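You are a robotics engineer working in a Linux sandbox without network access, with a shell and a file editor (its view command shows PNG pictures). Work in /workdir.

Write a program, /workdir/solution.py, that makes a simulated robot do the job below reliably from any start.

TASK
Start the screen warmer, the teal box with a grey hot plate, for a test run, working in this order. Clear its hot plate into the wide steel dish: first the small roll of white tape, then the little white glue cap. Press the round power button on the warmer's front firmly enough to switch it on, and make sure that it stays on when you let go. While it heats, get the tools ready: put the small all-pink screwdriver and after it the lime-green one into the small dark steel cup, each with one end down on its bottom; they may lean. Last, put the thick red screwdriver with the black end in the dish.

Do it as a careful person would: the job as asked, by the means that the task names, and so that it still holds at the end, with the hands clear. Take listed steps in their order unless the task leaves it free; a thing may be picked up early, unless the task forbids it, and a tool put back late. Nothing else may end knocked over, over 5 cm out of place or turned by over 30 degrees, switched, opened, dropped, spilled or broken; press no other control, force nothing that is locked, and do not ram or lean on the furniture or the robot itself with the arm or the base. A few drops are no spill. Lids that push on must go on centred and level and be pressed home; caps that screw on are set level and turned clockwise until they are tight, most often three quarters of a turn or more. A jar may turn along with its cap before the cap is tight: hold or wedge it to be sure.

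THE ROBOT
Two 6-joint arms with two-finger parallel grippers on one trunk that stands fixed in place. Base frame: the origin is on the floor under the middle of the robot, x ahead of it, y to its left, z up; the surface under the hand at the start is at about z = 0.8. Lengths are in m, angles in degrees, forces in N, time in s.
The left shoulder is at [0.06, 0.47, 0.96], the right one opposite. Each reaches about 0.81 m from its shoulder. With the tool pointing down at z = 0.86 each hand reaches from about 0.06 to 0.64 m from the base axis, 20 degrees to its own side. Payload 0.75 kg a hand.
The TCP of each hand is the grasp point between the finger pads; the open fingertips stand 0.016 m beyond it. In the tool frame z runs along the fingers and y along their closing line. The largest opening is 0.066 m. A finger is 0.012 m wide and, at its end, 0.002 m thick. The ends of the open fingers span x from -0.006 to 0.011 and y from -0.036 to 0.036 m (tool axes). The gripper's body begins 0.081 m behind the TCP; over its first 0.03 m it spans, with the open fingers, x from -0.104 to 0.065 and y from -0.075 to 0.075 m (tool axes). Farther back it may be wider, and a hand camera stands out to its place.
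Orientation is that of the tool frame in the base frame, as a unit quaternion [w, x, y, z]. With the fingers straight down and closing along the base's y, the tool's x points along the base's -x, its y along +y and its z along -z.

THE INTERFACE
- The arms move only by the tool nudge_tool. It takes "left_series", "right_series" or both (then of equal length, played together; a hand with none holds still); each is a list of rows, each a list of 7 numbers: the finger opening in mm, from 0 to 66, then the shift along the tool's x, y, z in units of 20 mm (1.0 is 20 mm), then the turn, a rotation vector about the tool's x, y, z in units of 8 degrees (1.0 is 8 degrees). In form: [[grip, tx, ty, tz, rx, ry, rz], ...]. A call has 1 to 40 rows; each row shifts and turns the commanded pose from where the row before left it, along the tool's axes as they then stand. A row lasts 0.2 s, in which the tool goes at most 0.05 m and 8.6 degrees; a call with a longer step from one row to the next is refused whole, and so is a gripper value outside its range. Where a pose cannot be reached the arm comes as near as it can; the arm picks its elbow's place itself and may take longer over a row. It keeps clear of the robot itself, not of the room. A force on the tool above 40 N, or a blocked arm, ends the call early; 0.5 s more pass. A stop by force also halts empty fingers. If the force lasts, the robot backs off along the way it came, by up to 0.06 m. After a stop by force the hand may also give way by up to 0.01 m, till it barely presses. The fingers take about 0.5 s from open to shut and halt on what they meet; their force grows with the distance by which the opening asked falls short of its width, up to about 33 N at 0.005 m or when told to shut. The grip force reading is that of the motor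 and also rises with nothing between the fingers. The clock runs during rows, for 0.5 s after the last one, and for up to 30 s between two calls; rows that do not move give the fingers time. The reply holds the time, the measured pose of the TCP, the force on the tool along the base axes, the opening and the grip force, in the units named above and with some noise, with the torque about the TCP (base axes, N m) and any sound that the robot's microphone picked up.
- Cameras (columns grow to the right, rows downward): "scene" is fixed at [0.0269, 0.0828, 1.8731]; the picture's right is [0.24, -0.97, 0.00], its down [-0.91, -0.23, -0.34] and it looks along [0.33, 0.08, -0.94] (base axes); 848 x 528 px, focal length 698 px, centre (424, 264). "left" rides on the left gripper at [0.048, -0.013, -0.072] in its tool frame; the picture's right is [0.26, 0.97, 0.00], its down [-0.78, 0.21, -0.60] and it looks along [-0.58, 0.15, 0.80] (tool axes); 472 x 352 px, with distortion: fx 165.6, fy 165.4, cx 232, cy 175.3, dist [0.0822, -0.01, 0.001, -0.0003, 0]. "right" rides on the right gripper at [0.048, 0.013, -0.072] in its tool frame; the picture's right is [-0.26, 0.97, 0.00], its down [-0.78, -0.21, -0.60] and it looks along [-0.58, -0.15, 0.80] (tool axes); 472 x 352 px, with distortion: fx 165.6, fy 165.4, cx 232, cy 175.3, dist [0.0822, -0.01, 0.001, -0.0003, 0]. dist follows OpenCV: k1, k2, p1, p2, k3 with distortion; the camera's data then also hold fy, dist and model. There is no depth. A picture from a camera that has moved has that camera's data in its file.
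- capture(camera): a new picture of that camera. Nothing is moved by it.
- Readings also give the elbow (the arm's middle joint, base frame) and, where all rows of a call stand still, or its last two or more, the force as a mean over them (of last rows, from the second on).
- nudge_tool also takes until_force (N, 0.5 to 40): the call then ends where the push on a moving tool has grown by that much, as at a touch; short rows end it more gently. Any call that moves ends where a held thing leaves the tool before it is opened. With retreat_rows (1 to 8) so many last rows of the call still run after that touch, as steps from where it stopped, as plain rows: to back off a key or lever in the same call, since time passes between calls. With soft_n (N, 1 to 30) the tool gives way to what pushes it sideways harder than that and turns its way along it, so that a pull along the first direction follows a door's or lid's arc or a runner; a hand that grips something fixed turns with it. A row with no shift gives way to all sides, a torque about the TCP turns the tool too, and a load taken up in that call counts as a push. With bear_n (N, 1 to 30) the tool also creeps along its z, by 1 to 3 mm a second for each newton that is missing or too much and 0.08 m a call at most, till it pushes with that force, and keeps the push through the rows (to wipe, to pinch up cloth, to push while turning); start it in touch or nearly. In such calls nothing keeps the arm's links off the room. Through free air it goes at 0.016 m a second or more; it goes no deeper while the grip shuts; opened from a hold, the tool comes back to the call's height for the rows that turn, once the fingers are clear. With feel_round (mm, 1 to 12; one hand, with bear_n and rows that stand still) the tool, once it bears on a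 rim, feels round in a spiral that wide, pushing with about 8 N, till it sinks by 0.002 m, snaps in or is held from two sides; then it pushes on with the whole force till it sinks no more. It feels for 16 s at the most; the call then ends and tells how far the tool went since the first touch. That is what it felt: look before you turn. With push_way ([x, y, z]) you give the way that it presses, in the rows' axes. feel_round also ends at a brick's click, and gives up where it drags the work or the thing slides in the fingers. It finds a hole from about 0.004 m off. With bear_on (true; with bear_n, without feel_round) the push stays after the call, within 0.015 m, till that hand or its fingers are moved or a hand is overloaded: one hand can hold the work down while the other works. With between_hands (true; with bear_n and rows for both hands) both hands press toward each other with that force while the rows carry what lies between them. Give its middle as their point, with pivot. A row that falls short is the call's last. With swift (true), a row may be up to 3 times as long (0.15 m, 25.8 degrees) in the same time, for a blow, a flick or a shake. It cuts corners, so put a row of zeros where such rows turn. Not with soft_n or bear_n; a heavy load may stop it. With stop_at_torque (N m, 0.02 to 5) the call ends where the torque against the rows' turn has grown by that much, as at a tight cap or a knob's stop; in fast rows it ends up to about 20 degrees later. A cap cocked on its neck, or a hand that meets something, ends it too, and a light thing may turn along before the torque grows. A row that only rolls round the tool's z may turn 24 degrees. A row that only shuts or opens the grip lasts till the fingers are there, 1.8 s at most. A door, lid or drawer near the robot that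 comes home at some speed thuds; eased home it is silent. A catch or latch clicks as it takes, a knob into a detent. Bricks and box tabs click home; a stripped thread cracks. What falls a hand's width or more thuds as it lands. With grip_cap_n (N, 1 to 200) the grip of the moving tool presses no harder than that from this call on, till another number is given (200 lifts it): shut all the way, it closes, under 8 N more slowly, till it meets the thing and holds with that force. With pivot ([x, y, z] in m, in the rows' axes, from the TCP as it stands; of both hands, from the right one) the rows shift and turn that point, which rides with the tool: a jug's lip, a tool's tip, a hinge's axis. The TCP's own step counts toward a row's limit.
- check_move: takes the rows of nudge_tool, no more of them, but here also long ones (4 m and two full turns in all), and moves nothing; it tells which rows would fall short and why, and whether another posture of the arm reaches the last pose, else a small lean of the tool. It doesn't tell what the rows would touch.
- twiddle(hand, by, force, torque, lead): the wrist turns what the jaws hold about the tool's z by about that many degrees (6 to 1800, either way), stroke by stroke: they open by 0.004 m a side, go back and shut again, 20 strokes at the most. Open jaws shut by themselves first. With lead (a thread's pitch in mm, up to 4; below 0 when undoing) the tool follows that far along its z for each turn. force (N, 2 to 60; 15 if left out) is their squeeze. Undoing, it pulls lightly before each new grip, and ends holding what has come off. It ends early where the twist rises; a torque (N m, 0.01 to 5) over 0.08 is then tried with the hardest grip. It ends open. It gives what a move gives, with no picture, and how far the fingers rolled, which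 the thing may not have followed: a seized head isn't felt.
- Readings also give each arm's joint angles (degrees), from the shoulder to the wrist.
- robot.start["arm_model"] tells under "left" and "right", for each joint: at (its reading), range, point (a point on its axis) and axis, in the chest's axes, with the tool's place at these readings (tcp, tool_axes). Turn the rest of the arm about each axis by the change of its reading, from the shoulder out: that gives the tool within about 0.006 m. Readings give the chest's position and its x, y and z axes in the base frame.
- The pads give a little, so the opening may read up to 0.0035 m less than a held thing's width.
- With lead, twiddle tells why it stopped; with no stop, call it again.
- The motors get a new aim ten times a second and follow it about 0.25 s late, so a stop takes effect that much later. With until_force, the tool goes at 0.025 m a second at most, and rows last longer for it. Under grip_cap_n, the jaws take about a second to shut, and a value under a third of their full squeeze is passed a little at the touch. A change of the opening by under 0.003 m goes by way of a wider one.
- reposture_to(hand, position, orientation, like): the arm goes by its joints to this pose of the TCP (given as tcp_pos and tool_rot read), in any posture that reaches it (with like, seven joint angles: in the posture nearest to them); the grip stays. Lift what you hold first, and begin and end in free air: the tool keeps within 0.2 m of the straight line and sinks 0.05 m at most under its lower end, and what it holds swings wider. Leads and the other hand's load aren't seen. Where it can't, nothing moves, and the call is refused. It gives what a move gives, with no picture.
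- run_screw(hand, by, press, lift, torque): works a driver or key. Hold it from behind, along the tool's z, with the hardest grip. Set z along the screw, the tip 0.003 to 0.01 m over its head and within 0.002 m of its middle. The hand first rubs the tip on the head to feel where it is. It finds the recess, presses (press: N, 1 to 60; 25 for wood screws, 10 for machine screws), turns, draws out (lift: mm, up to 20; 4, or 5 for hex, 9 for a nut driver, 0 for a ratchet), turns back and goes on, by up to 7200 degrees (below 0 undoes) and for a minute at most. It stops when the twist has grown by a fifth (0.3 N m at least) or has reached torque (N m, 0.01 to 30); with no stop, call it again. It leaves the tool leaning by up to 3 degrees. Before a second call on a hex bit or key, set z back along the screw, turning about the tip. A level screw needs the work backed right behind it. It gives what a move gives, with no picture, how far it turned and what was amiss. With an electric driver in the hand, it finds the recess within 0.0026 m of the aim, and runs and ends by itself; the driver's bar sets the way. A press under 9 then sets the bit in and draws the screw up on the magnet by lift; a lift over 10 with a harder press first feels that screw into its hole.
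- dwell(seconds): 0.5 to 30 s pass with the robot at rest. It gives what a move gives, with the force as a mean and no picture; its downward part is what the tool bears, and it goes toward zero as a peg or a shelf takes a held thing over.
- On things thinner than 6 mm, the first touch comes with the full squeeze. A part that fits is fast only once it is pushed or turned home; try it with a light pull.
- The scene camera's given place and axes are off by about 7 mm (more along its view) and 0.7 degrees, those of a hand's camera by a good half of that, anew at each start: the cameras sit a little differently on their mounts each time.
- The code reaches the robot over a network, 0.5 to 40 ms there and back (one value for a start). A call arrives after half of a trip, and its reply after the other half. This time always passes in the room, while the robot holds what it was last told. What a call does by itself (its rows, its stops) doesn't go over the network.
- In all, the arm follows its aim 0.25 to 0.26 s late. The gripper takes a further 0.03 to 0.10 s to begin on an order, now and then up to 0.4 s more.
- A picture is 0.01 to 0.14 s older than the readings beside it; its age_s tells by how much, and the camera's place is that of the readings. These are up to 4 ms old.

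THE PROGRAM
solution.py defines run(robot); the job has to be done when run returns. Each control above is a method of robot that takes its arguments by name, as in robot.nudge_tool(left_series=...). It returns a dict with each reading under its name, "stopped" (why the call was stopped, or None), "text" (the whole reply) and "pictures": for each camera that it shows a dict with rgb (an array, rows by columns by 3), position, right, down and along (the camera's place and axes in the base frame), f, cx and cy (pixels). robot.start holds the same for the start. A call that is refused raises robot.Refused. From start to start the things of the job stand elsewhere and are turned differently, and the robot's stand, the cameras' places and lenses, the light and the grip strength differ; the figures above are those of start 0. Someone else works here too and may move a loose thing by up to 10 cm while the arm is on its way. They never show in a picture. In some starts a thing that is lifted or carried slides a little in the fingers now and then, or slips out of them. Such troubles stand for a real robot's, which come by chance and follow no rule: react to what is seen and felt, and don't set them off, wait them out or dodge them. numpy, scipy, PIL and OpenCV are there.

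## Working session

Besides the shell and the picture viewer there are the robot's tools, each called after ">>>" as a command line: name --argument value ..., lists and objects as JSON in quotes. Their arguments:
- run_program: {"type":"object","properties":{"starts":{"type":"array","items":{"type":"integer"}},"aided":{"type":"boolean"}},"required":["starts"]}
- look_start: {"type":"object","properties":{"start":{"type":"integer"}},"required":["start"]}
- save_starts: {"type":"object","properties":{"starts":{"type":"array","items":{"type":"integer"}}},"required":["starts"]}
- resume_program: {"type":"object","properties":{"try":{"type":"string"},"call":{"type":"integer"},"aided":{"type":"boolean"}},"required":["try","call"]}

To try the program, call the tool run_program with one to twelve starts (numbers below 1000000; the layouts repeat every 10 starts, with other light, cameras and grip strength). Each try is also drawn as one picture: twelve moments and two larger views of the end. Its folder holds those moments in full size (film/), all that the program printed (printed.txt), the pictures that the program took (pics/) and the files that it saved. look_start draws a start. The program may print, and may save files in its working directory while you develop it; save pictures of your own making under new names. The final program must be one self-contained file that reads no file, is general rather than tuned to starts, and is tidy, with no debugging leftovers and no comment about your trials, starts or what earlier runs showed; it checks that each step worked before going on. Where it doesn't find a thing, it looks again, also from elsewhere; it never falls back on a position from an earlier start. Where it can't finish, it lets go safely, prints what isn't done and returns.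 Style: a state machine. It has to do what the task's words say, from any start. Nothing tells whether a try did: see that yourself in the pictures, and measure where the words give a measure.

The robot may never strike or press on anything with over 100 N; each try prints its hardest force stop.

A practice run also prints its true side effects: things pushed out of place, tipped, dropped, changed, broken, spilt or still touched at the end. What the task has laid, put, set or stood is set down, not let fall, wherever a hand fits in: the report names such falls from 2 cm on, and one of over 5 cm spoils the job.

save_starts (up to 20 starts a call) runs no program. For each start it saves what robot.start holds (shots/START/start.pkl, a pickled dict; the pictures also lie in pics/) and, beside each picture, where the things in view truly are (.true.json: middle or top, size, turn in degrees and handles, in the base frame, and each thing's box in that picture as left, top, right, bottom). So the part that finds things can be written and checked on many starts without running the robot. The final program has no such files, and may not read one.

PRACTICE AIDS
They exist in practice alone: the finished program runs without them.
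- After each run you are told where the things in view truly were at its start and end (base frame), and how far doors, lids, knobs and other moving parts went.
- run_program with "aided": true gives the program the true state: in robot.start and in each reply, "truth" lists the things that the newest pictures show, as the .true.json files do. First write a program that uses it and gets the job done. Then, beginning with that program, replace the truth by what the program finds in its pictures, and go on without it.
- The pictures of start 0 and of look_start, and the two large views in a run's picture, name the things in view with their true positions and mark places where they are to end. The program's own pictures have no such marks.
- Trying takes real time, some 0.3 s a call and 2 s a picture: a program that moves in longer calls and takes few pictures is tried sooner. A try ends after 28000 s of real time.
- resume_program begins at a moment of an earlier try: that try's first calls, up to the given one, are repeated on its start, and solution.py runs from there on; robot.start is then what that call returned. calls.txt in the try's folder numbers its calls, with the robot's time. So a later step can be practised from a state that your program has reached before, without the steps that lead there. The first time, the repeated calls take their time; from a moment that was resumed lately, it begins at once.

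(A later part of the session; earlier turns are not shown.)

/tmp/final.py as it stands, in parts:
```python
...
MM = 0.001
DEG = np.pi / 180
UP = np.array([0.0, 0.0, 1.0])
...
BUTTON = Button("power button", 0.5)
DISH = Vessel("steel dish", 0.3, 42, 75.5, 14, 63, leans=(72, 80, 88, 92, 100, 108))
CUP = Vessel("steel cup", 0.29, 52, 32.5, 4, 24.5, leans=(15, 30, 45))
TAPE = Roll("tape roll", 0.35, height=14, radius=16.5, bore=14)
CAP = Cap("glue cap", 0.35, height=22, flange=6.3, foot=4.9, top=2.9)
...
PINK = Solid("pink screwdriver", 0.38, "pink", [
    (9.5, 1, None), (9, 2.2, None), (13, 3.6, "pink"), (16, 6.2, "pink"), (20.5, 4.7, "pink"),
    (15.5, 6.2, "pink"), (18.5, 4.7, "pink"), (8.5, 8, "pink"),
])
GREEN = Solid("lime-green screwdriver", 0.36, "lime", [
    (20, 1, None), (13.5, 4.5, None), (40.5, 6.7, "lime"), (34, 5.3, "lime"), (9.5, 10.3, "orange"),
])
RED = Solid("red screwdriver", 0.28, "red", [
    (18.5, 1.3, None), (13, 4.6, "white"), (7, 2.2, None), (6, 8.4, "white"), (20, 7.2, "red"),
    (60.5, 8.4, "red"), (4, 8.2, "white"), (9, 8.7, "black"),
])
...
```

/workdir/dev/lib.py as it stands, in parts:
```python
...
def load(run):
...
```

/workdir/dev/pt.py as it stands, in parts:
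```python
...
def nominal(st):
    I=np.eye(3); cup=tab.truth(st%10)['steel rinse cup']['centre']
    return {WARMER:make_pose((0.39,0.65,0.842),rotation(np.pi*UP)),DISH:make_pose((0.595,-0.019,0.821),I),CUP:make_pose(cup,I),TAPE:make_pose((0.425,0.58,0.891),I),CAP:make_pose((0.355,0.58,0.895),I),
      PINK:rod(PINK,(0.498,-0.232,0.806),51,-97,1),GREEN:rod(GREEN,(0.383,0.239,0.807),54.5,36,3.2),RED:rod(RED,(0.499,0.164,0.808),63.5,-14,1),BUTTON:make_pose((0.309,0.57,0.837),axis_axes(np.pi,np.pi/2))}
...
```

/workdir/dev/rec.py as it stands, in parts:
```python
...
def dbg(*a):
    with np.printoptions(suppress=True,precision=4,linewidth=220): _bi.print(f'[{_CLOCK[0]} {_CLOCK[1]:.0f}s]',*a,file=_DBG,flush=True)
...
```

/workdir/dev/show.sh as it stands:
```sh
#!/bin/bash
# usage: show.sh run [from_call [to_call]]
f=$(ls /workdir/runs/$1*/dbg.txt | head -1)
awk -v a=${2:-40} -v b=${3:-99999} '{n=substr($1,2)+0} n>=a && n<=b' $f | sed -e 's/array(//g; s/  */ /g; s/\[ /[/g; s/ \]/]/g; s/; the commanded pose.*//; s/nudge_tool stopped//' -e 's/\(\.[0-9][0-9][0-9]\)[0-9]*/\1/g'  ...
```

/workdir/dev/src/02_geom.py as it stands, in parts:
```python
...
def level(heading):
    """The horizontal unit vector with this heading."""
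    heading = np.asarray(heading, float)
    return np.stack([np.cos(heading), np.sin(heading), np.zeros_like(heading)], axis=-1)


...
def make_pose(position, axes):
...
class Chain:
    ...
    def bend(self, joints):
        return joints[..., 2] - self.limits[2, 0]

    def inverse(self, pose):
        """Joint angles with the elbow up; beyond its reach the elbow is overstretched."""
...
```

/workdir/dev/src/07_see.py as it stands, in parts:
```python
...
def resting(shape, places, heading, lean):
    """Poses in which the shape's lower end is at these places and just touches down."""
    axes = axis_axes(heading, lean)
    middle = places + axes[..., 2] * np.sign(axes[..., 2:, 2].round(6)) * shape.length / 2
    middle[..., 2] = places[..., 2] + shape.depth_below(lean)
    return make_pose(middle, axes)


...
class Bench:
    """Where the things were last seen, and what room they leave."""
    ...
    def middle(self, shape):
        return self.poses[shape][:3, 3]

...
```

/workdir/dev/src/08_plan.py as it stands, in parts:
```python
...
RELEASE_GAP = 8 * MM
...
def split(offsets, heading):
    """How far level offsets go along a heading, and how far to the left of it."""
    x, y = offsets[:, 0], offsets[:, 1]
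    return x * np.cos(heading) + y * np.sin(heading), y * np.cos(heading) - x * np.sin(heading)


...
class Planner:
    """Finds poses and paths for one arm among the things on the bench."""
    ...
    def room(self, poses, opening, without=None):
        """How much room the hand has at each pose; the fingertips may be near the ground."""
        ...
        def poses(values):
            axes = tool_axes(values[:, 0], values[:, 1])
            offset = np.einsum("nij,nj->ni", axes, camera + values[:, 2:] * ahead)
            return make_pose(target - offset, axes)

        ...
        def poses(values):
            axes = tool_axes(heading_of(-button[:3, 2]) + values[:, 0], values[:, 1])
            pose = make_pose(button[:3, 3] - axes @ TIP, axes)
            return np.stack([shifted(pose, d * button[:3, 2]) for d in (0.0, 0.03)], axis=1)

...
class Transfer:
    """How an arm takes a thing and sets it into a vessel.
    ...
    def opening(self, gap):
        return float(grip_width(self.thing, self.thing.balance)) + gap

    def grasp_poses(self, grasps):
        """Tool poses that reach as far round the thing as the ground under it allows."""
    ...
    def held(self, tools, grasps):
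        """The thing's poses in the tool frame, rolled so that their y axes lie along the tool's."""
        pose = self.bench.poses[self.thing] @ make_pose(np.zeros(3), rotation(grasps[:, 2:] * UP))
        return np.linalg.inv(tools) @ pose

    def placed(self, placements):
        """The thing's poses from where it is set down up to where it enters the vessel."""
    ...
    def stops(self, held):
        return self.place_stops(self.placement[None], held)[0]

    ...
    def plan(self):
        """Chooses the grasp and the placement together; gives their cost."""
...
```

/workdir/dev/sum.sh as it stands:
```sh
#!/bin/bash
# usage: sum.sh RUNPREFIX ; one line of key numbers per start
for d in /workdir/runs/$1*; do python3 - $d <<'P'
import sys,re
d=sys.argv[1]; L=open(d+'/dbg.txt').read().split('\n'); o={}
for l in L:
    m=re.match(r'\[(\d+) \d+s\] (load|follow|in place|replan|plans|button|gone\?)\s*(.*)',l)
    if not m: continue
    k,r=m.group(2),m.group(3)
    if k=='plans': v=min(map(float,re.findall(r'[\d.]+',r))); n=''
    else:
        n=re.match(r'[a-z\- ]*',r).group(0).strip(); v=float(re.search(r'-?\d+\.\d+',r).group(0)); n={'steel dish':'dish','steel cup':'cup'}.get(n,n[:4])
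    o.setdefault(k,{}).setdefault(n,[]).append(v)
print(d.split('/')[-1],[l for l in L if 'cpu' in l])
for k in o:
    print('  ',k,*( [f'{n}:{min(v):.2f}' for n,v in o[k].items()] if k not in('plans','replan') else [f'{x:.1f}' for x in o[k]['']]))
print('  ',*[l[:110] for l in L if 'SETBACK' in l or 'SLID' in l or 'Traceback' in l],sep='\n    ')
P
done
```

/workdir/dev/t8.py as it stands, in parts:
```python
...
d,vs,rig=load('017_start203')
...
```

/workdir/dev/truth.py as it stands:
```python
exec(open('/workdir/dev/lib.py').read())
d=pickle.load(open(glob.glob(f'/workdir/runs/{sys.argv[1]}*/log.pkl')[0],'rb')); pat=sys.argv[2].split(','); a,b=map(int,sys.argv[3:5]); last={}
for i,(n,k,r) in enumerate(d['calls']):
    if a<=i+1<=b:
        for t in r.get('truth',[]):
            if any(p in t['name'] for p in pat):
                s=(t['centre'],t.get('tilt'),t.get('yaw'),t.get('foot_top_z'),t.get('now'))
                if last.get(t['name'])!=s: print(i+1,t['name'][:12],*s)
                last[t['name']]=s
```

```bash
cd /workdir; python3 dev/cups.py 020; python3 dev/ends.py 020; bash dev/sum.sh 020 | grep -E "start|in place|follow|load|SET" | cut -c1-120
```

```text
020 217 pink 0.3 h63 l38 back19 c0 (true l37 b17 c-1 > z0.842) | lime 0.5 h-116 l36 back17 c-9 (true l35 b17 c-7 > z0.846)
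020 218 pink 0.3 h43 l37 back18 c-4 (true l37 b18 c-3 > z0.842) | lime 0.5 h-118 l36 back17 c-8 (true l37 b18 c-9 > z0.846)
020 240 pink 0.3 h72 l38 back19 c-0 (true l38 b18 c-6 > z0.842) | lime 0.6 h-99 l35 back16 c-10 (true l35 b16 c-9 > z0.845)
020 242 pink 0.3 h60 l38 back19 c0 (true l38 b21 c-2 > z0.843) | lime 0.5 h-122 l36 back17 c8 (true l36 b20 c9 > z0.845)
020 244 pink 0.3 h65 l38 back18 c-2 (true l38 b21 c-9 > z0.842) | lime 0.6 h-118 l35 back16 c-10 (true l36 b15 c-5 > z0.846)
020 249 pink 0.2 h51 l38 back19 c1 (true l38 b20 c2 > z0.842) | lime 0.5 h-107 l35 back17 c-9 (true l35 b20 c-7 > z0.845)
020_start217 39:cap[86,48,0] 120:tape*[-6,-8,0] 183:pink*[2,-5,-8] 278:red*[5,-5,-11]
     tape r29 z0.821 cap r27 z0.825 pink r11 z0.842 green r16 z0.846 red r24 z0.835 | moved dish 0 cup 0 warmer 0
020_start218 283:red*[6,-6,-14]
     tape r20 z0.821 cap r41 z0.825 pink r13 z0.842 green r16 z0.846 red r26 z0.835 | moved dish 3 cup 0 warmer 1
020_start240 78:tape*[0,0,-9] 118:tape[5,4,0] 207:pink*[-2,-3,-8] 297:red*[9,-4,-15]
     tape r24 z0.821 cap r25 z0.825 pink r15 z0.843 green r14 z0.845 red r30 z0.835 | moved dish 1 cup 0 warmer 1
020_start242 122:tape*[-4,-8,0] 279:red*[7,-6,-15]
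     tape r24 z0.821 cap r29 z0.825 pink r15 z0.842 green r13 z0.845 red r32 z0.835 | moved dish 1 cup 0 warmer 0
020_start244 186:pink*[-3,-2,-10] 279:red*[7,-4,-13]
     tape r19 z0.821 cap r26 z0.825 pink r11 z0.842 green r16 z0.846 red r33 z0.835 | moved dish 0 cup 0 warmer 0
020_start249 224:green[6,-94,26] 229:pink[3,-2,0] 279:red*[4,-3,-16]
     tape r24 z0.821 cap r28 z0.825 pink r15 z0.842 green r14 z0.845 red r25 z0.835 | moved dish 2 cup 0 warmer 0
020_start217 ['[299 688s] cpu 109.84317983000001']
   in place tape:0.49 dish:0.55 glue:0.52 pink:0.55 cup:0.46 lime:0.56 red :0.47
   follow tape:0.63 dish:0.63 glue:0.64 pink:0.66 cup:0.60 lime:0.65 red :0.54
   load tape:0.56 pink:0.43 lime:0.62 red :0.41
020_start218 ['[305 709s] cpu 113.23235136']
   in place tape:0.54 dish:0.54 glue:0.51 pink:0.49 cup:0.45 lime:0.51 red :0.46
   follow tape:0.64 dish:0.62 glue:0.66 pink:0.68 cup:0.61 lime:0.63 red :0.55
   load tape:0.49 pink:0.52 lime:0.63 red :0.28
020_start240 ['[320 707s] cpu 105.29665980499999']
   in place tape:0.48 dish:0.54 glue:0.56 pink:0.50 cup:0.47 lime:0.59 red :0.48
   follow tape:0.63 dish:0.61 glue:0.65 pink:0.67 cup:0.54 lime:0.66 red :0.50
   load tape:0.62 pink:0.64 lime:0.64 red :0.18
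    [147 345s] SETBACK the warmer did not stay on
020_start242 ['[300 676s] cpu 109.91312777899999']
   in place tape:0.52 dish:0.52 glue:0.50 pink:0.60 cup:0.50 lime:0.56 red :0.48
   follow tape:0.56 dish:0.59 glue:0.60 pink:0.67 cup:0.62 lime:0.65 red :0.51
   load tape:0.36 pink:0.61 lime:0.29 red :0.45
020_start244 ['[300 686s] cpu 108.763314455']
   in place tape:0.50 dish:0.53 glue:0.53 pink:0.53 cup:0.45 lime:0.57 red :0.49
   follow tape:0.58 dish:0.56 glue:0.61 pink:0.67 cup:0.54 lime:0.66 red :0.51
   load tape:0.59 pink:0.59 lime:0.61 red :0.37
020_start249 ['[301 684s] cpu 106.62057078299999']
   in place tape:0.51 dish:0.48 glue:0.41 pink:0.41 cup:0.44 lime:0.56 red :0.47
   follow tape:0.55 dish:0.58 glue:0.62 pink:0.68 cup:0.57 lime:0.65 red :0.51
   load tape:0.45 pink:0.61 lime:0.63 red :0.39
```

```bash
cd /workdir && cat > dev/presses.py <<'E'
# usage: presses.py RUNGLOB ; each press: where it clicked, how far it went on, and whether the display lit
import re,glob,sys,pickle,os,numpy as np
for d in sorted(glob.glob(f'/workdir/runs/{sys.argv[1]}*')):
    try: log=pickle.load(open(d+'/log.pkl','rb'))
    except Exception: continue
    seq=[]
    for l in open(d+'/dbg.txt'):
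        n=int(l[1:].split()[0]) if l.startswith('[') else 0
        if '] push' in l:
            v=list(map(float,re.findall(r'-?\d+\.\d*',l.split('push')[1]))); r=log['calls'][n-1][2]
            T={t['name']:t for t in r.get('truth',[])}; k=T.get('screen warmer key',{}); w=T.get('screen warmer',{})
            seq.append(f"{'H' if 'home' in l else ''}{v[0]:.1f}{'c' if 'click' in str(r.get('heard')) else ''}"+(f"/{k.get('now',0)*1000:.1f}" if k else '')+f"/{v[3]:.0f}N")
            last=(v,n)
        if '] display' in l and seq:
            v=list(map(float,re.findall(r'-?\d+\.\d*',l.split('display')[1])))
            print(d.split('/')[-1][:3]+d.split('start')[-1].rjust(4),'LIT ' if v[2]>v[0]+70 else 'dark',' '.join(seq[-4:]),f'yz {last[0][1]:.1f} {last[0][2]:.1f}','|',log['calls'][last[1]][2].get('heard')); seq=[]
E
python3 dev/presses.py '0[12]' | tail -48
```

```text
010   4 LIT  -4.3/-0.0/-8N -3.4/0.2/-6N -1.7c/1.5/-10N H-1.2/1.5/-20N yz 0.2 -0.5 | None
010   5 LIT  -3.6/-0.0/-3N -1.4c/1.5/-7N H-0.7/1.5/-23N yz 1.4 -0.2 | None
013  13 LIT  -3.8/-0.0/-4N -2.9/0.3/-5N -1.6c/1.5/-8N H0.0/1.5/-23N yz 0.1 -1.1 | None
013   6 LIT  -4.9/-0.0/-7N -3.4/-0.0/-6N -1.4c/1.2/-2N H-0.3/1.5/-16N yz 0.1 -1.7 | None
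013   7 LIT  -1.1/-0.0/-6N 0.0/0.4/-7N 1.7c/1.5/-7N H2.8/1.5/-24N yz 0.3 -1.0 | None
013   8 LIT  -5.5/-0.0/-4N -4.5/0.1/-5N -3.3c/1.2/-6N H-1.9/1.5/-24N yz 0.0 -0.8 | None
013   9 LIT  -4.0/-0.0/-8N -3.2/-0.0/-7N -2.0c/1.0/-2N H-0.5/1.5/-18N yz 0.4 -1.5 | None
014  21 dark -4.7/-0.0/-7N -3.1/0.4/-8N -2.8c/0.9/-6N H-1.4/1.5/-22N yz 0.3 -1.2 | None
014  21 LIT  -4.0/-0.0/-3N -2.9/0.1/-7N -2.2c/0.9/-1N H-0.4/1.5/-24N yz 0.2 -1.0 | None
014  26 LIT  -1.8/-0.0/-4N -0.4/0.3/-6N 0.5c/1.0/-8N H1.6/1.5/-18N yz -0.3 -0.9 | None
014  28 LIT  -7.0/-0.0/-8N -4.8c/1.0/-10N H-3.8/1.5/-15N yz -0.2 -1.6 | None
014  30 LIT  -5.9/0.0/-8N -4.3c/1.5/-8N H-3.0/1.5/-18N yz 0.4 -0.5 | None
014  47 LIT  -4.9/-0.0/-6N -4.0/-0.0/-4N -2.5c/1.3/-5N H-1.8/1.5/-18N yz 0.2 -1.1 | None
014  55 LIT  -4.9/-0.0/-8N -2.4/-0.0/-4N -1.3c/0.6/-9N H0.1/1.5/-17N yz 0.4 -0.3 | None
015  26 LIT  -2.8/-0.0/-4N -1.1/-0.0/-5N 0.6c/1.3/-7N H1.6/1.5/-21N yz 0.5 -0.5 | None
015  30 LIT  -5.2/-0.0/-6N -4.3/0.5/-4N -3.2c/1.5/-9N H-2.0/1.5/-22N yz 0.2 -1.8 | None
015  62 LIT  -3.8/-0.0/-7N -3.0/-0.0/-6N -1.4c/1.1/-8N H-0.3/1.5/-16N yz 0.4 -2.7 | None
015  73 LIT  -4.2/-0.0/-8N -2.5/-0.0/-8N -0.9c/0.7/-9N H0.7/1.5/-26N yz 0.4 -0.7 | None
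015  84 LIT  -4.5/-0.0/-8N -2.8/0.1/-8N -1.8c/1.0/-8N H-0.6/1.5/-20N yz 0.2 -1.2 | None
015  99 LIT  -4.2/-0.0/-8N -3.1/0.0/-8N -2.0c/1.1/-10N H-0.8/1.5/-24N yz 0.1 -0.7 | None
016 102 dark -3.7/-0.0/-5N -2.7/-0.0/-5N -0.9c/1.1/-6N H0.0/1.5/-23N yz 0.4 -1.1 | None
016 102 LIT  -2.0/0.1/-4N -1.7/0.4/-4N -0.5c/1.5/-4N H0.4/1.5/-18N yz 0.5 -2.6 | None
016 103 LIT  -6.2/-0.0/-8N -4.5/-0.0/-8N -3.1c/1.3/-10N H-2.6/1.5/-20N yz 0.2 -0.8 | None
016 104 dark -4.4/-0.0/-5N -3.2/0.2/-8N -1.7c/1.5/-10N H-0.6/1.5/-17N yz -0.3 -0.9 | None
016 104 LIT  -5.9/-0.0/-7N -4.0/-0.0/-7N -2.1c/1.3/-8N H-1.1/1.5/-22N yz 1.0 0.3 | None
016 105 LIT  -3.8/-0.0/-5N -2.3/0.4/-6N -1.4c/1.5/-6N H-0.4/1.5/-23N yz -0.2 -2.0 | None
017 203 LIT  -3.9/-6N -2.2/-8N -0.2c/-6N H0.8/-22N yz 1.3 -0.7 | None
017 206 dark -3.9/-8N -2.8/-8N -1.9c/-5N H-0.7/-20N yz 0.8 -1.3 | None
017 206 LIT  -5.1/-6N -2.5c/-7N H-1.4/-14N yz 0.6 -1.0 | None
018 201 LIT  -4.6/-0.0/-7N -3.2/0.4/-8N -2.5c/1.0/-10N H-1.4/1.5/-22N yz 0.3 -0.9 | None
018 210 LIT  -3.1/-0.0/-6N -2.1/0.3/-8N -1.5c/1.0/-9N H0.6/1.5/-18N yz 0.8 -0.3 | None
018 212 LIT  -3.6/0.2/-8N -2.2c/1.5/-8N H-1.3/1.5/-26N yz 0.7 0.0 | None
018 214 LIT  -4.1/-0.0/-8N -2.6/0.1/-6N -1.8c/1.0/-7N H-0.3/1.5/-22N yz 0.8 -0.1 | None
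018 215 LIT  -4.8/-0.0/-8N -3.9/-0.0/-8N -2.3c/1.5/-7N H-0.3/1.5/-17N yz -0.3 -1.2 | None
019 216 LIT  -4.1/0.3/-3N -3.1c/1.1/-5N H-1.8/1.5/-25N yz 0.3 -2.3 | None
019 217 LIT  -3.2/-0.0/-5N -1.7c/0.9/-4N H0.0/1.5/-21N yz 1.4 -0.2 | None
019 218 LIT  -4.0/-0.0/-6N -2.0/-0.0/-7N -1.0c/0.9/-9N H0.3/1.5/-20N yz -0.2 -0.6 | None
019 219 dark -2.3/-0.0/-4N -1.2/0.5/-8N -0.0c/1.5/-8N H0.9/1.5/-18N yz 0.4 -0.8 | None
019 219 LIT  -2.6/-0.0/-4N -0.8/-0.0/-5N 0.8c/1.5/-6N H1.9/1.5/-17N yz 1.2 -0.3 | None
019 223 LIT  -4.6/-0.0/-7N -4.0/-0.0/-4N -2.7c/0.7/-6N H-1.1/1.5/-23N yz 0.2 -0.8 | None
019 231 LIT  -4.9/-0.0/-7N -3.4/0.1/-4N -2.6c/0.6/-6N H-0.6/1.5/-25N yz 1.1 -0.6 | None
020 217 LIT  -3.9/-0.0/-5N -2.6/-0.0/-6N -0.9c/1.4/-8N H0.3/1.5/-21N yz 0.9 0.1 | None
020 218 LIT  -3.8/-0.0/-4N -1.8/-0.0/-5N -1.0c/0.8/-8N H1.2/1.5/-17N yz -0.2 -1.6 | None
020 240 dark -5.3/-0.0/-6N -2.8c/1.2/-8N H-1.2/1.5/-19N yz 1.2 -0.0 | None
020 240 LIT  -5.8/-0.0/-8N -4.2/-0.0/-8N -2.6c/0.9/-9N H-0.4/1.5/-21N yz -0.3 -0.4 | None
020 242 LIT  -4.4/-0.0/-6N -3.5/-0.0/-5N -2.8c/0.7/-6N H-1.1/1.5/-20N yz -0.5 -1.9 | None
020 244 LIT  -3.1/-0.0/-5N -1.4/-0.0/-7N -0.1c/1.4/-8N H0.6/1.5/-22N yz 0.6 -0.3 | None
020 249 LIT  -4.5/-0.0/-5N -3.5/-0.0/-4N -1.7c/0.4/-2N H-0.1/1.5/-17N yz -0.4 -0.6 | None
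```

```bash
cd /workdir && for s in 240 249 218; do n=$(grep "PUT red" runs/020_start$s/dbg.txt | head -1 | sed 's/^\[\([0-9]*\) .*/\1/'); bash dev/show.sh 020_start$s $n $((n+14)) 'viewpoint|moved|gone|follow|CHECK' | tail -9; python3 dev/truth.py 020_start$s "red screwdriver" $((n+6)) $((n+18)); done; for s in 240:70:80 244:178:188; do IFS=: read a b c <<< $s; bash dev/show.sh 020_start$a $b $c 'viewpoint|moved|gone|follow|CHECK' | tail -6; python3 dev/truth.py 020_start$a "tape roll,pink screwdriver,rinse cup" $b $c | tail -8; done
```

```text
[287 626s] ===== PUT red screwdriver
[287 626s] replan 0.86 [-41.423 -38.926 -147.630 108. 53.331]
[290 638s] load red screwdriver 0.18 0.33 [0.202 0.247] [16.641 1.001 -29.811 -0.228 66.368 0.314] 92
[292 639s] step [0.742 0.784 -0.089] [5.7 -4. 5.]
[293 642s] step [-0.197 -0.654 1.488] [7.9 -4.5 4.7]
[294 644s] step [0.302 0.006 -0.357] [6.6 -4.2 4.6]
[295 646s] touch [-0.049 -1.235 1.309] [-22.7 14. 6.5]
293 red screwdri [0.613, -0.016, 0.879] 71 -59.0 [0.849, 0.908] None
294 red screwdri [0.613, -0.017, 0.862] 71 -59.0 [0.833, 0.892] None
295 red screwdri [0.613, -0.016, 0.847] 71 -59.0 [0.818, 0.877] None
296 red screwdri [0.615, -0.017, 0.85] 71 -59.0 [0.82, 0.88] None
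297 red screwdri [0.624, -0.021, 0.835] 81 30.0 [0.817, 0.854] None
[269 613s] step [1.508 -0.218 5.411] [18.9 -19.4 -4.7]
[270 614s] step [-1.604 0.267 -5.515] [-4.7 5.3 -7.8]
[271 615s] step [-0.236 -0.009 -1.143] [11.6 -11. 2.4]
[272 617s] step [0.358 -1.204 1.654] [-1.6 0. 4.2]
[273 618s] step [0.575 -0.824 2.286] [-10.5 11.6 0.6]
[274 619s] step [-1.269 -0.352 -1.345] [-14.1 15.5 1.7]
[275 621s] step [0.678 0.074 1.194] [-6. 7.5 2.7]
[276 623s] touch [-1.029 0.984 -3.768] [2.2 -3. 4.5]
[277 624s] eased [-0.534 0.124 -2.592] [4.8 -6.7 -1.6]
270 red screwdri [0.615, -0.018, 0.907] 72 -56.0 [0.879, 0.934] None
271 red screwdri [0.614, -0.018, 0.903] 72 -56.0 [0.875, 0.93] None
272 red screwdri [0.613, -0.017, 0.879] 72 -56.0 [0.851, 0.906] None
273 red screwdri [0.613, -0.017, 0.878] 72 -57.0 [0.85, 0.906] None
274 red screwdri [0.615, -0.017, 0.881] 72 -56.0 [0.854, 0.909] None
275 red screwdri [0.613, -0.018, 0.86] 72 -56.0 [0.833, 0.888] None
276 red screwdri [0.614, -0.019, 0.852] 72 -56.0 [0.825, 0.88] None
277 red screwdri [0.614, -0.018, 0.851] 72 -57.0 [0.823, 0.879] None
278 red screwdri [0.614, -0.018, 0.851] 72 -57.0 [0.824, 0.879] None
279 red screwdri [0.618, -0.021, 0.835] 81 54.0 [0.816, 0.854] None
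[273 629s] ===== PUT red screwdriver
[273 629s] replan 0.93 [-40.304 -39.829 -146.875 108. 48.464]
[276 642s] load red screwdriver 0.28 0.37 [0.394 0.407] [1.868 -0.082 1.809 0.213 14.932 -1.519] 95
[278 644s] step [1.891 1.153 1.493] [-6.4 7.8 3.7]
[279 645s] step [-1.071 -0.282 -0.293] [-14.4 15. 2.2]
[280 647s] step [0.482 -0.178 -0.015] [1.1 -2.3 4.9]
[281 649s] touch [-0.239 0.017 -0.198] [-17.8 19.3 4.5]
279 red screwdri [0.614, -0.015, 0.88] 72 -58.0 [0.853, 0.908] None
280 red screwdri [0.613, -0.015, 0.862] 72 -58.0 [0.834, 0.89] None
281 red screwdri [0.613, -0.015, 0.849] 72 -58.0 [0.821, 0.876] None
282 red screwdri [0.614, -0.015, 0.849] 72 -58.0 [0.821, 0.876] None
283 red screwdri [0.62, -0.021, 0.835] 81 70.0 [0.816, 0.854] None
[71 181s] step [-1.264 -0.028 0.405] [-8.5 8.6 3.5]
[72 184s] step [-0.516 0.808 -1.985] [6.4 -4.9 4.9]
[73 184s] step [2.392 -1.436 7.051] [26.1 -21.1 -5.]
[74 186s] step [1.672 -0.057 0.473] [5.5 -5.7 -7.7]
[75 188s] touch [-2.430 0.207 -4.874] [-16.1 13.4 4.5]
[76 189s] eased [-2.864 0.367 -6.070] [3.8 -1.7 -1.2]
70 steel rinse  [0.31, 0.096, 0.826] 0 -158.0 [0.8, 0.852] None
71 tape roll [0.589, 0.003, 0.855] 0 133.0 [0.848, 0.862] None
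72 tape roll [0.588, 0.002, 0.839] 1 133.0 [0.832, 0.846] None
73 tape roll [0.585, 0.004, 0.83] 1 133.0 [0.822, 0.837] None
74 tape roll [0.587, 0.002, 0.836] 1 142.0 [0.829, 0.844] None
75 tape roll [0.591, 0.002, 0.829] 1 142.0 [0.821, 0.836] None
76 tape roll [0.591, 0.002, 0.83] 1 142.0 [0.822, 0.837] None
78 tape roll [0.591, 0.002, 0.821] 0 142.0 [0.814, 0.828] None
[179 412s] step [-1.457 1.064 2.082] [-0.4 -0.2 1.1]
[180 413s] step [0.153 0.336 1.444] [0.8 1.6 -3.1]
[181 416s] step [0.648 -1.273 0.686] [17.4 20.9 -2.8]
[182 418s] step [-0.084 -0.155 -1.775] [1.1 0.5 3.4]
[183 420s] touch [-1.705 0.499 -3.292] [3. 2.9 4.9]
[184 422s] eased [-1.009 0.678 -3.531] [4.6 3.3 -0.6]
179 pink screwdr [0.458, 0.093, 0.919] 142 73.0 [0.875, 0.963] None
180 pink screwdr [0.457, 0.094, 0.92] 142 74.0 [0.876, 0.964] None
181 pink screwdr [0.453, 0.089, 0.891] 142 74.0 [0.847, 0.935] None
182 pink screwdr [0.451, 0.082, 0.868] 142 73.0 [0.824, 0.912] None
183 pink screwdr [0.451, 0.077, 0.851] 142 74.0 [0.807, 0.895] None
184 pink screwdr [0.45, 0.077, 0.851] 142 74.0 [0.807, 0.896] None
185 pink screwdr [0.45, 0.077, 0.852] 142 74.0 [0.808, 0.896] None
186 pink screwdr [0.447, 0.075, 0.842] 138 62.0 [0.8, 0.884] None
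```

```bash
cd /workdir && python3 - <<'E'
import re,glob,numpy as np
R=[]
for f in sorted(glob.glob('runs/0[12]*/dbg.txt')):
    if f[5:8]<'015': continue
    L=open(f).read().split('\n')
    for i,l in enumerate(L):
        if '] load ' in l:
            v=list(map(float,re.findall(r'-?\d+\.\d*(?:e-?\d+)?',l.split('load')[1]))); 
            big=np.linalg.norm(v[4:7])>8 or np.linalg.norm(v[7:10])>15
            R.append((v[1]-max(v[0]+0.12,0.42),f[5:8]+f.split('start')[1][:3],l.split('load ')[1][:4],v[0],v[1],round(v[3]/v[2],2),big,'SLID' in L[i+1]))
print(len(R))
for r in sorted(R,reverse=True)[:14]: print(round(r[0],2),*r[1:])
E
python3 dev/ends.py 015 | grep -o "red\*[^ ]*" | tr '\n' ' '
cat > dev/t12.py <<'E'
exec(open('/workdir/dev/t8.py').read().split("if __name__")[0])
import multiprocessing as mp
L={'a':((0.575,-0.013),(0.599,0.01)),'b':((0.588,0.002),(0.566,-0.025))}
def rest(B,th,h): return resting(th,(B.middle(CUP)-0.022*level(h)+CUP.floor*UP)[None],h,41*DEG)[0]
pb=Transfer.placement_bounds
def one(a):
    st,k,top=a
    def bounds(self):
        b=pb(self); b[3,1]=top*DEG; return b
    Transfer.placement_bounds=bounds
    B=Bench(); B.poses=nominal(st); del B.poses[BUTTON]; B.poses[PINK]=rest(B,PINK,60*DEG); B.poses[GREEN]=rest(B,GREEN,-115*DEG)
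    for th,p in zip((TAPE,CAP),L[k]): B.poses[th]=make_pose((*p,0.814+th.length/2),np.eye(3))
    P=Planner(rig.arms['left'],B); Ts=[Transfer(P,RED,DISH,f) for f in (0,1)]; c=[T.plan() for T in Ts]; T=Ts[np.argmin(c)]; p=T.placed(T.placement[None])[0,0]
    tools,_=T.grasp_poses(T.grasp[None]); stp=T.stops(T.held(tools,T.grasp[None])[0])
    return a,round(min(c),2),(T.grasp/(MM,DEG,DEG)).round(),(T.placement/(MM,MM,DEG,DEG,DEG)).round(),'z',p[2,3].round(3),'room',round(P.room(stp,T.opening(RELEASE_GAP),RED).min()/MM),'bend',(P.chain.bend(P.chain.inverse(stp))/DEG).min().round()
for o in mp.Pool(2).map(one,[(st,k,t) for st in (1,3) for k in 'ab' for t in (108,103)]): print(*o)
E
OMP_NUM_THREADS=1 python3 dev/t12.py
```

```text
262
0.01 019231 red  0.38 0.51 1.52 False True
0.01 01562/ red  0.23 0.43 1.24 True True
-0.03 016102 red  0.47 0.56 1.28 False False
-0.04 020242 red  0.45 0.53 1.08 False False
-0.05 019231 red  0.57 0.64 1.06 False False
-0.05 016104 pink 0.47 0.54 1.09 False False
-0.05 020218 red  0.28 0.37 1.03 True False
-0.05 016102 red  0.38 0.45 1.24 False False
-0.05 020244 red  0.51 0.58 1.05 False False
-0.05 01599/ red  0.56 0.63 1.11 False False
-0.06 018212 pink 0.58 0.64 1.15 False False
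-0.06 016104 red  0.49 0.55 1.09 False False
-0.06 01584/ pink 0.47 0.53 1.02 False False
-0.06 018215 red  0.39 0.45 1.12 False False
red*[2,-5,-8] red*[2,-1,-14] red*[1,-3,-8] red*[3,-7,-10] red*[6,-11,-9] red*[2,-4,-8] (1, 'a', 108) 1.14 [-7. 89.  0.] [ 40.  38.  55. 108. -51.] z 0.846 room 7 bend 37.0
(1, 'a', 103) 2.24 [-0. 88.  7.] [ -29.  -46. -135.  102.   51.] z 0.839 room 3 bend 36.0
(1, 'b', 108) 1.27 [-7. 95.  1.] [ -26.  -44. -133.  108.   52.] z 0.845 room 7 bend 37.0
(1, 'b', 103) 1.79 [-6. 90.  4.] [ 43.  37.  54. 103. -51.] z 0.84 room 4 bend 36.0
(3, 'a', 108) 1.07 [-7. 80.  0.] [ 35.  45.  62. 108. -48.] z 0.846 room 7 bend 37.0
(3, 'a', 103) 1.84 [-2. 90.  1.] [ -33.  -47. -137.  103.   51.] z 0.84 room 3 bend 36.0
(3, 'b', 108) 1.06 [-7. 85. -1.] [ -40.  -41. -144.  108.   49.] z 0.846 room 7 bend 37.0
(3, 'b', 103) 1.58 [-6. 93.  0.] [ 37.  41.  63. 103. -56.] z 0.84 room 5 bend 36.0
```

```bash
cd /workdir && cat > dev/troubles.py <<'E'
# usage: troubles.py RUNGLOB ; (aided) things that jumped while no hand was near, and slides of held things in the tool frame
import pickle,glob,sys,numpy as np
from scipy.spatial.transform import Rotation as R
N={'tape roll':'tape','glue cap':'cap','pink screwdriver':'pink','green screwdriver':'green','red screwdriver':'red','steel parts dish':'dish','steel rinse cup':'cup','screen warmer':'warmer'}
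n=0
for f in sorted(glob.glob(f'/workdir/runs/{sys.argv[1]}*/log.pkl')):
    try: d=pickle.load(open(f,'rb'))
    except Exception: continue
    last={}; ev=[]
    for i,(nm_,k,r) in enumerate(d['calls']):
        for t in r.get('truth',[]):
            nm=N.get(t['name'])
            if not nm or 'left_tcp_pos' not in r: continue
            c=np.array(t['centre']); hand=None
            for s in('left','right'):
                if np.linalg.norm(c-r[s+'_tcp_pos'])<0.06: hand=s
            loc=hand and R.from_quat(np.roll(r[hand+'_tool_rot'],-1)).inv().apply(c-r[hand+'_tcp_pos'])
            held=hand and 0.0025<r[hand+'_opening']<0.04 and r[hand+'_grip_force']>5 and c[2]>0.86 and nm not in('dish','cup','warmer')
            if nm in last:
                c0,h0,l0,held0=last[nm]
                if not hand and not h0 and np.linalg.norm(c-c0)>0.015: ev.append(f'{i+1}:{nm} moved {np.round((c-c0)*1000).astype(int).tolist()}')
                if held and held0 and np.linalg.norm(loc-l0)>0.0045: ev.append(f'{i+1}:{nm} slid {np.round((loc-l0)*1000).astype(int).tolist()}')
                if held0 and not hand: ev.append(f'{i+1}:{nm} lost')
            last[nm]=(c,hand,loc,held)
    n+=bool(last)
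    if ev: print(f.split('/')[-2],*ev)
print(n,'aided runs')
E
python3 dev/troubles.py '0[012]' | cut -c1-260
```

```text
Traceback (most recent call last):
  File "/workdir/dev/troubles.py", line 10, in <module>
    for i,(nm_,k,r) in enumerate(d['calls']):
                                 ~^^^^^^^^^
KeyError: 'calls'
```

```bash
cd /workdir && cat dev/src/01*.py dev/src/03*.py dev/inject.py
```

```text
"""Starts the screen warmer for a test run and gets the tools ready.

The robot first calibrates its arms and cameras from pictures of the bench. A state
machine then takes the steps in their order: each step looks for what it needs, plans
the reach, acts, and checks the outcome in new pictures before the next one begins.

Lengths are in m and angles in radians, unless a name or a comment says otherwise.
Poses are 4 x 4 matrices in the base frame.
"""

import collections
import copy
import enum
import functools
import itertools
from dataclasses import dataclass

import cv2
import numpy as np
from scipy import ndimage, sparse
from scipy.linalg import block_diag
from scipy.sparse.csgraph import connected_components
from scipy.spatial.distance import cdist
from scipy.spatial.transform import Rotation

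MM = 0.001
DEG = np.pi / 180
UP = np.array([0.0, 0.0, 1.0])
SIDES = ("left", "right")

NOMINAL_TABLE_Z = 0.8
ROW_TIME = 0.2
FINGERTIP = 0.016
TIP = np.array([4 * MM, 0, FINGERTIP])
HAND_CAMERA = np.array([0.048, 0, -0.072])
FULL_OPENING = 0.066
# With a straighter elbow than this, the joints' friction reads as a large force on the tool.
EASY_BEND = 42 * DEG
# A finger's cross-sections: tool z, extent along tool x, thickness outward from the pad.
FINGER_SECTIONS = (
    (FINGERTIP, (0.000, 0.008), 0.002),
    (-0.025, (-0.019, 0.015), 0.018),
    (-0.046, (-0.028, 0.026), 0.024),
    (-0.078, (-0.025, 0.019), 0.024),
)
# The rest of the hand as boxes in the tool frame: rail, camera, bracket and wrist.
HAND_BOXES = (
    ((-0.023, 0.020), (-0.076, 0.076), (-0.100, -0.078)),
    ((0.045, 0.066), (-0.028, 0.028), (-0.095, -0.072)),
    ((-0.115, -0.070), (-0.025, 0.025), (-0.135, -0.095)),
    ((-0.040, 0.040), (-0.040, 0.040), (-0.220, -0.100)),
)


class Setback(Exception):
    """A step did not work out this time; it may be tried again."""


# ------------------------------------------------------------------------------- views


def finger_pieces(opening):
    """The corners of the convex pieces that make up both fingers, in the tool frame."""
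    half = opening / 2
    return [
        np.array([
            (x, sign * y, z)
            for z, xs, thickness in sections
            for x in xs
            for y in (half, half + thickness)
        ])
        for sign in (-1, 1)
        for sections in zip(FINGER_SECTIONS, FINGER_SECTIONS[1:])
    ]


def box_corners(box):
    return np.column_stack(grid(*box))


def lookup(image, pixels):
    """The image's values at these pixel places, and zero outside the picture."""
    flat = pixels.astype(np.float32).reshape(-1, 2)
    padded = np.pad(flat, ((0, 1024 - len(flat) % 1024), (0, 0))).reshape(-1, 1024, 2)
    values = cv2.remap(image, padded, None, cv2.INTER_LINEAR)
    values = values.reshape((-1,) + image.shape[2:])[: len(flat)]
    return values.reshape(pixels.shape[:-1] + image.shape[2:])


class View:
    """A picture with its lens, its camera's pose, and a mask of what the robot hides."""

    def __init__(self, camera, picture):
        self.camera = camera
        self.rgb = np.ascontiguousarray(picture["rgb"][..., :3])
        axes = np.column_stack([picture["right"], picture["down"], picture["along"]])
        self.read_pose = make_pose(picture["position"], Rotation.from_matrix(axes).as_matrix())
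        self.pose = self.read_pose
        self.focal = np.array([picture["f"], picture.get("fy", picture["f"])])
        self.centre = np.array([picture["cx"], picture["cy"]])
        self.distortion = np.asarray(picture.get("dist", np.zeros(5)), float)
        self.joints = None
        self.clear = np.ones(self.rgb.shape[:2], np.float32)

    @property
    def position(self):
        return self.pose[:3, 3]

    def project(self, points):
        """Pixel places of points; those behind or far beside the camera get -1000."""
        local = (points - self.position) @ self.pose[:3, :3]
        depth = np.maximum(local[..., 2], 1e-6)
        x, y = local[..., 0] / depth, local[..., 1] / depth
        k1, k2, p1, p2, _ = self.distortion
        r2 = x * x + y * y
        gain = 1 + r2 * (k1 + r2 * k2)
        u = x * gain + 2 * p1 * x * y + p2 * (r2 + 2 * x * x)
        v = y * gain + 2 * p2 * x * y + p1 * (r2 + 2 * y * y)
        pixels = np.stack([u, v], axis=-1) * self.focal + self.centre
        return np.where((r2 < 5)[..., None], pixels, -1000.0)

    def bearings(self, pixels):
        """Unit rays through pixels, in the camera's own axes."""
        ideal = (np.reshape(pixels, (-1, 1, 2)) - self.centre) / self.focal
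        criteria = (cv2.TERM_CRITERIA_COUNT, 20, 0)
        flat = cv2.undistortPointsIter(ideal, np.eye(3), self.distortion, None, None, criteria)
        return unit(np.column_stack([flat.reshape(-1, 2), np.ones(len(flat))]))

    def pixel_size(self, points):
        """How long a stretch one pixel covers at these points."""
        return np.maximum((points - self.position) @ self.pose[:3, 2], 0.02) / self.focal[0]

    def sample(self, image, points):
        return lookup(image, self.project(points))

    def hide(self, corners, margin=0):
        """Masks the convex body with these corners."""
        share = np.linspace(0, 0.5, 12)[:, None, None, None]
        pixels = self.project(corners[:, None] * share + corners[None] * (1 - share))
        pixels = pixels[pixels[..., 0] > -1000]
        if len(pixels):
            hull = cv2.convexHull(np.round(pixels).astype(np.int32))
            cv2.fillConvexPoly(self.clear, hull, 0)
            cv2.polylines(self.clear, [hull], True, 0, 2 * margin + 1)

    def without(self, bodies):
        """A copy of this view with more convex bodies masked."""
        view = copy.copy(self)
        view.clear = self.clear.copy()
        for corners in bodies:
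            view.hide(corners, margin=1)
        return view


class Sheet:
    """A grid of points on a horizontal plane; its rows follow each other along x."""

    def __init__(self, low, high, height, step):
        self.origin = np.r_[low, height]
        self.shape = tuple(np.ceil((high - low) / step).astype(int))
        self.step = step

    def place(self, cells):
        """The points at (row, column) cells, which need not be whole numbers."""
        return self.origin + np.pad(cells, ((0, 0), (0, 1))) * self.step

    def points(self, rows=slice(None)):
        cells = grid(np.arange(self.shape[0])[rows], np.arange(self.shape[1]))
        return self.place(np.column_stack(cells))




# ---- experiment: lose loads on the way
_send=Arm.send; _INJ={}
def _send2(self,aims,**o):
    if not _INJ:
        r=np.random.default_rng(int(abs(self.rig.robot.start['pictures']['scene']['position'][0])*1e6))
        things=[TAPE,CAP,PINK,GREEN,RED]
        for i in r.choice(5,3,replace=False): _INJ[things[i]]=int(r.integers(6,60))
        dbg('INJECT plan',[(k.name,v) for k,v in _INJ.items()])
    sh=self.load and self.load.shape
    if sh in _INJ and _INJ[sh]>0:
        if _INJ[sh]>len(aims): _INJ[sh]-=len(aims)
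        else:
            _send(self,aims[:_INJ[sh]],**o); _INJ[sh]=0
            self.grip=self.opening+0.008; _send(self,[self.aim]*3); self.grip=0.0; _send(self,[self.aim]*3)
            dbg('INJECT dropped',sh.name,self.pose[:3,3],self.opening)
            self.aim,self.lag=self.read_pose(),np.zeros(6)
            raise Setback('injected drop')
    _send(self,aims,**o)
Arm.send=_send2
```

```bash
cd /workdir && sed -i "s/enumerate(d\['calls'\])/enumerate(d.get('calls',[]))/" dev/troubles.py && python3 dev/troubles.py '0[012]' | cut -c1-260
```

```text
007_start0 60:tape slid [1, 5, 3] 62:tape slid [1, -4, -2]
007_start1 61:tape slid [3, -7, 0]
008_start0 58:tape slid [-3, 5, 4] 60:tape slid [2, -5, 3] 79:tape slid [1, -5, -2]
008_start1 60:tape slid [-1, -4, -6] 62:tape slid [0, 6, 2] 123:cap slid [0, 5, 2] 214:pink slid [-1, -8, 6] 229:pink slid [1, 8, -6] 231:pink slid [-1, -7, 5] 272:pink slid [4, 9, 0] 315:green lost 337:green slid [-6, 8, 0] 426:red slid [-3, 5, -1]
009_start0 63:tape slid [-1, 5, 1] 66:tape slid [1, -5, -2] 87:cap moved [38, 92, 0] 123:cap slid [3, -4, 1] 212:pink slid [5, -23, -9] 258:green slid [-1, -4, -2]
009_start1 64:tape slid [2, -6, 1] 67:tape slid [0, 5, 3] 104:cap slid [-1, -3, -4] 172:pink slid [4, 10, -1] 221:green slid [-6, 5, 0] 275:red slid [2, 7, 3] 280:red slid [-2, -7, -4] 313:red slid [0, 8, 4]
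009_start2 113:cap slid [-4, -2, 0] 226:green slid [2, 4, 0]
010_start2 133:cap slid [-4, -3, 0] 245:green slid [-5, 3, -1]
010_start3 64:tape slid [-4, -5, 0] 67:tape slid [-7, 1, 0] 107:cap slid [-2, -5, -5] 110:cap slid [-7, 0, -1] 113:cap slid [-9, -1, -7] 114:cap slid [11, 0, 6] 199:pink slid [0, 5, 1] 247:green slid [6, 6, 0] 291:red slid [0, 6, -1]
010_start4 284:red slid [-2, -4, -2]
010_start5 107:cap slid [0, 3, 3] 170:pink slid [1, 5, 1]
013_start13 64:tape slid [-1, -5, 1] 67:tape slid [-6, 2, 0] 108:cap slid [-1, -4, -11] 111:cap slid [-6, 1, 0] 176:pink slid [-1, 4, -3] 222:green slid [6, 7, 1] 264:red slid [-7, -3, -1]
013_start6 64:tape slid [-1, 6, 0] 67:tape slid [2, -7, -2] 106:cap slid [2, 7, 10] 109:cap slid [1, -9, -4] 171:pink slid [-1, 9, -11]
013_start7 64:tape slid [-2, -9, -8] 67:tape slid [1, 11, 3] 103:cap slid [-2, -7, -6] 106:cap slid [1, 9, 2] 216:green slid [-2, 7, 3] 259:red slid [1, 10, 4]
013_start8 64:tape slid [-6, 10, 2] 67:tape slid [-3, -12, -5] 104:cap slid [2, 7, 4] 107:cap slid [-4, -14, -6] 166:pink slid [8, 4, 4] 167:pink slid [-6, 4, 1] 216:green slid [5, 3, 2] 256:green slid [1, 4, 2] 259:green slid [1, -5, -2] 301:red slid [-8, -1,
013_start9 77:tape slid [-3, 3, 5] 81:tape slid [10, -5, -2] 119:cap slid [1, 12, 12] 122:cap slid [10, -7, -2] 187:pink slid [-10, -6, -18] 188:pink slid [16, -11, -4] 234:green slid [-5, -12, -3] 275:red slid [1, -11, 0]
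014_start21 64:tape slid [0, -6, 3] 67:tape slid [0, 5, 1] 102:cap slid [0, -6, -5] 105:cap slid [0, 8, 3] 195:pink slid [3, 9, -1] 245:green slid [-5, 4, 0] 325:red slid [0, 7, 4]
014_start26 64:tape slid [-3, 7, 15] 67:tape slid [1, -7, 1] 105:cap slid [1, 5, 6] 108:cap slid [2, -8, 1] 169:pink slid [8, -28, -10] 238:green slid [-1, -5, -2] 288:red slid [0, -7, -3]
014_start28 63:tape slid [1, 7, 9] 66:tape slid [-3, -11, -5] 133:cap slid [-2, -9, -2] 193:pink slid [8, 3, 4] 194:pink slid [-4, 4, 0] 243:green slid [0, -10, -5] 284:red slid [-9, -5, -2]
014_start30 77:tape slid [-2, 4, 1] 80:tape slid [2, -5, -2] 115:cap slid [0, 4, 4] 118:cap slid [2, -5, -2] 182:pink slid [5, -22, -9]
014_start47 63:tape slid [1, -8, 1] 66:tape slid [2, 11, 2] 102:cap slid [-3, -11, -8] 105:cap slid [1, 13, 5] 216:green slid [-1, 9, 0] 272:red slid [3, 10, 4]
014_start55 64:tape slid [-1, 3, 4] 107:cap slid [0, 2, 5]
015_start26 65:tape slid [1, 6, 10] 68:tape slid [2, -7, -2] 151:cap slid [-6, -2, 9] 217:pink slid [6, -28, -7] 258:green slid [-1, -5, -1] 300:red slid [-4, -7, 1]
015_start30 77:tape slid [-2, 5, 1] 80:tape slid [1, -5, -2] 119:cap slid [1, 4, 4] 181:pink slid [1, 8, -10] 275:red slid [1, -5, -2]
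015_start62 223:green slid [-4, 2, 0]
015_start73 85:tape slid [-6, 1, 0] 119:cap slid [-1, -5, -9] 122:cap slid [-5, 0, -1] 186:pink slid [0, 5, -3] 271:red slid [-6, -3, -1]
015_start84 131:cap slid [-1, -4, -2] 192:pink slid [-1, 4, -3]
015_start99 65:tape slid [-4, 4, 6] 69:tape slid [10, -4, -2] 108:cap slid [-4, 5, 11] 111:cap slid [11, -5, -1] 172:pink slid [9, 32, -20] 258:red slid [0, -12, 1]
016_start101 63:tape slid [0, -6, 7] 64:tape lost 101:tape slid [0, 5, 2] 200:cap lost
016_start102 80:tape slid [-4, -2, -2] 119:cap lost 412:pink lost 487:green lost 518:green slid [-3, 1, 3]
016_start103 68:tape lost 116:cap slid [0, 0, -6] 120:cap slid [-5, 1, 0] 232:green lost 268:green slid [4, 6, -2] 334:red slid [-7, 3, -1]
016_start104 301:pink lost 338:pink slid [-4, 3, -1] 375:green lost 443:red lost
016_start105 82:tape slid [1, 2, 4] 86:tape lost 230:pink slid [1, 4, 4] 317:red lost
018_start201 77:tape slid [5, -8, 0] 80:tape slid [0, 5, 0] 120:cap slid [1, 5, 3] 181:pink slid [5, 10, -1] 225:green slid [0, 8, 5] 269:red slid [-5, 5, 3]
018_start210 64:tape slid [0, 4, 5] 67:tape slid [1, -4, -2] 107:cap slid [-2, 5, 0] 110:cap slid [1, -5, -1] 174:pink slid [4, -23, -8]
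018_start212 256:red slid [-3, -3, -2]
018_start214 186:pink slid [-1, 3, -3]
018_start215 63:tape slid [1, 3, 5] 174:pink slid [0, 5, 0]
019_start216 64:tape slid [2, 5, 9] 67:tape slid [1, -8, -3] 109:cap slid [-1, 8, 1] 112:cap slid [1, -5, -3] 179:pink slid [7, -28, -8] 266:red slid [6, -6, -5]
019_start217 64:tape slid [-2, -8, -7] 67:tape slid [1, 11, 1] 104:cap slid [-1, -7, -7] 107:cap slid [2, 9, 4] 215:green slid [-2, 9, 0] 328:red slid [-8, 8, 4]
019_start218 76:tape slid [3, 7, 7] 79:tape slid [-3, -12, -5] 119:cap slid [-5, 11, 0] 122:cap slid [-4, -11, -4] 185:pink slid [0, -8, 3] 233:green slid [-2, -4, 0] 288:green slid [-4, -10, 0] 291:green slid [3, 17, -5] 336:red slid [-10, -4, -4]
019_start219 76:tape slid [-3, 5, 13] 79:tape slid [10, -3, -1] 121:cap slid [-4, 5, 5] 124:cap slid [10, -4, -2] 215:pink slid [-8, -8, -16] 216:pink slid [11, -9, -1] 264:green slid [-6, -12, -3] 310:red slid [3, -5, -2]
019_start223 63:tape slid [1, -2, -10] 66:tape slid [-7, 2, 0] 108:cap slid [3, -11, 2] 173:pink slid [0, 5, -3] 221:green slid [5, 9, 2] 261:red slid [-5, -2, -1]
019_start231 64:tape slid [-2, -5, -6] 109:cap slid [-1, -4, -5] 112:cap slid [1, 5, 1] 179:pink slid [5, 3, 3] 229:green slid [2, 9, 7]
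020_start217 39:cap moved [86, 48, 0] 62:cap lost 64:tape slid [-2, -8, -8] 67:tape slid [2, 11, 4] 106:cap slid [0, -7, -1] 109:cap slid [1, 10, 3] 222:green slid [-3, 7, -1] 266:red slid [-9, 2, 4]
020_start218 77:tape slid [2, 8, 11] 80:tape slid [-2, -10, -3] 120:cap slid [1, 7, 2] 123:cap slid [-3, -12, -6] 186:pink slid [7, 4, 3] 187:pink slid [-5, 3, 0] 233:green slid [4, 0, 5] 274:red slid [-10, 1, -6]
020_start240 65:tape slid [0, 5, 4] 68:tape slid [2, -5, -1] 107:cap slid [0, 4, 3] 110:cap slid [1, -5, 0] 196:pink slid [5, 0, 5] 244:green slid [2, -4, 0]
020_start244 176:pink slid [0, -5, 0]
020_start249 63:tape slid [-1, 7, 14] 66:tape slid [10, -6, 0] 107:cap slid [-2, 5, 12] 110:cap slid [8, -4, -2] 176:pink slid [5, 30, -15] 224:green slid [11, -9, 0] 265:red slid [3, -6, -3]
54 aided runs
```

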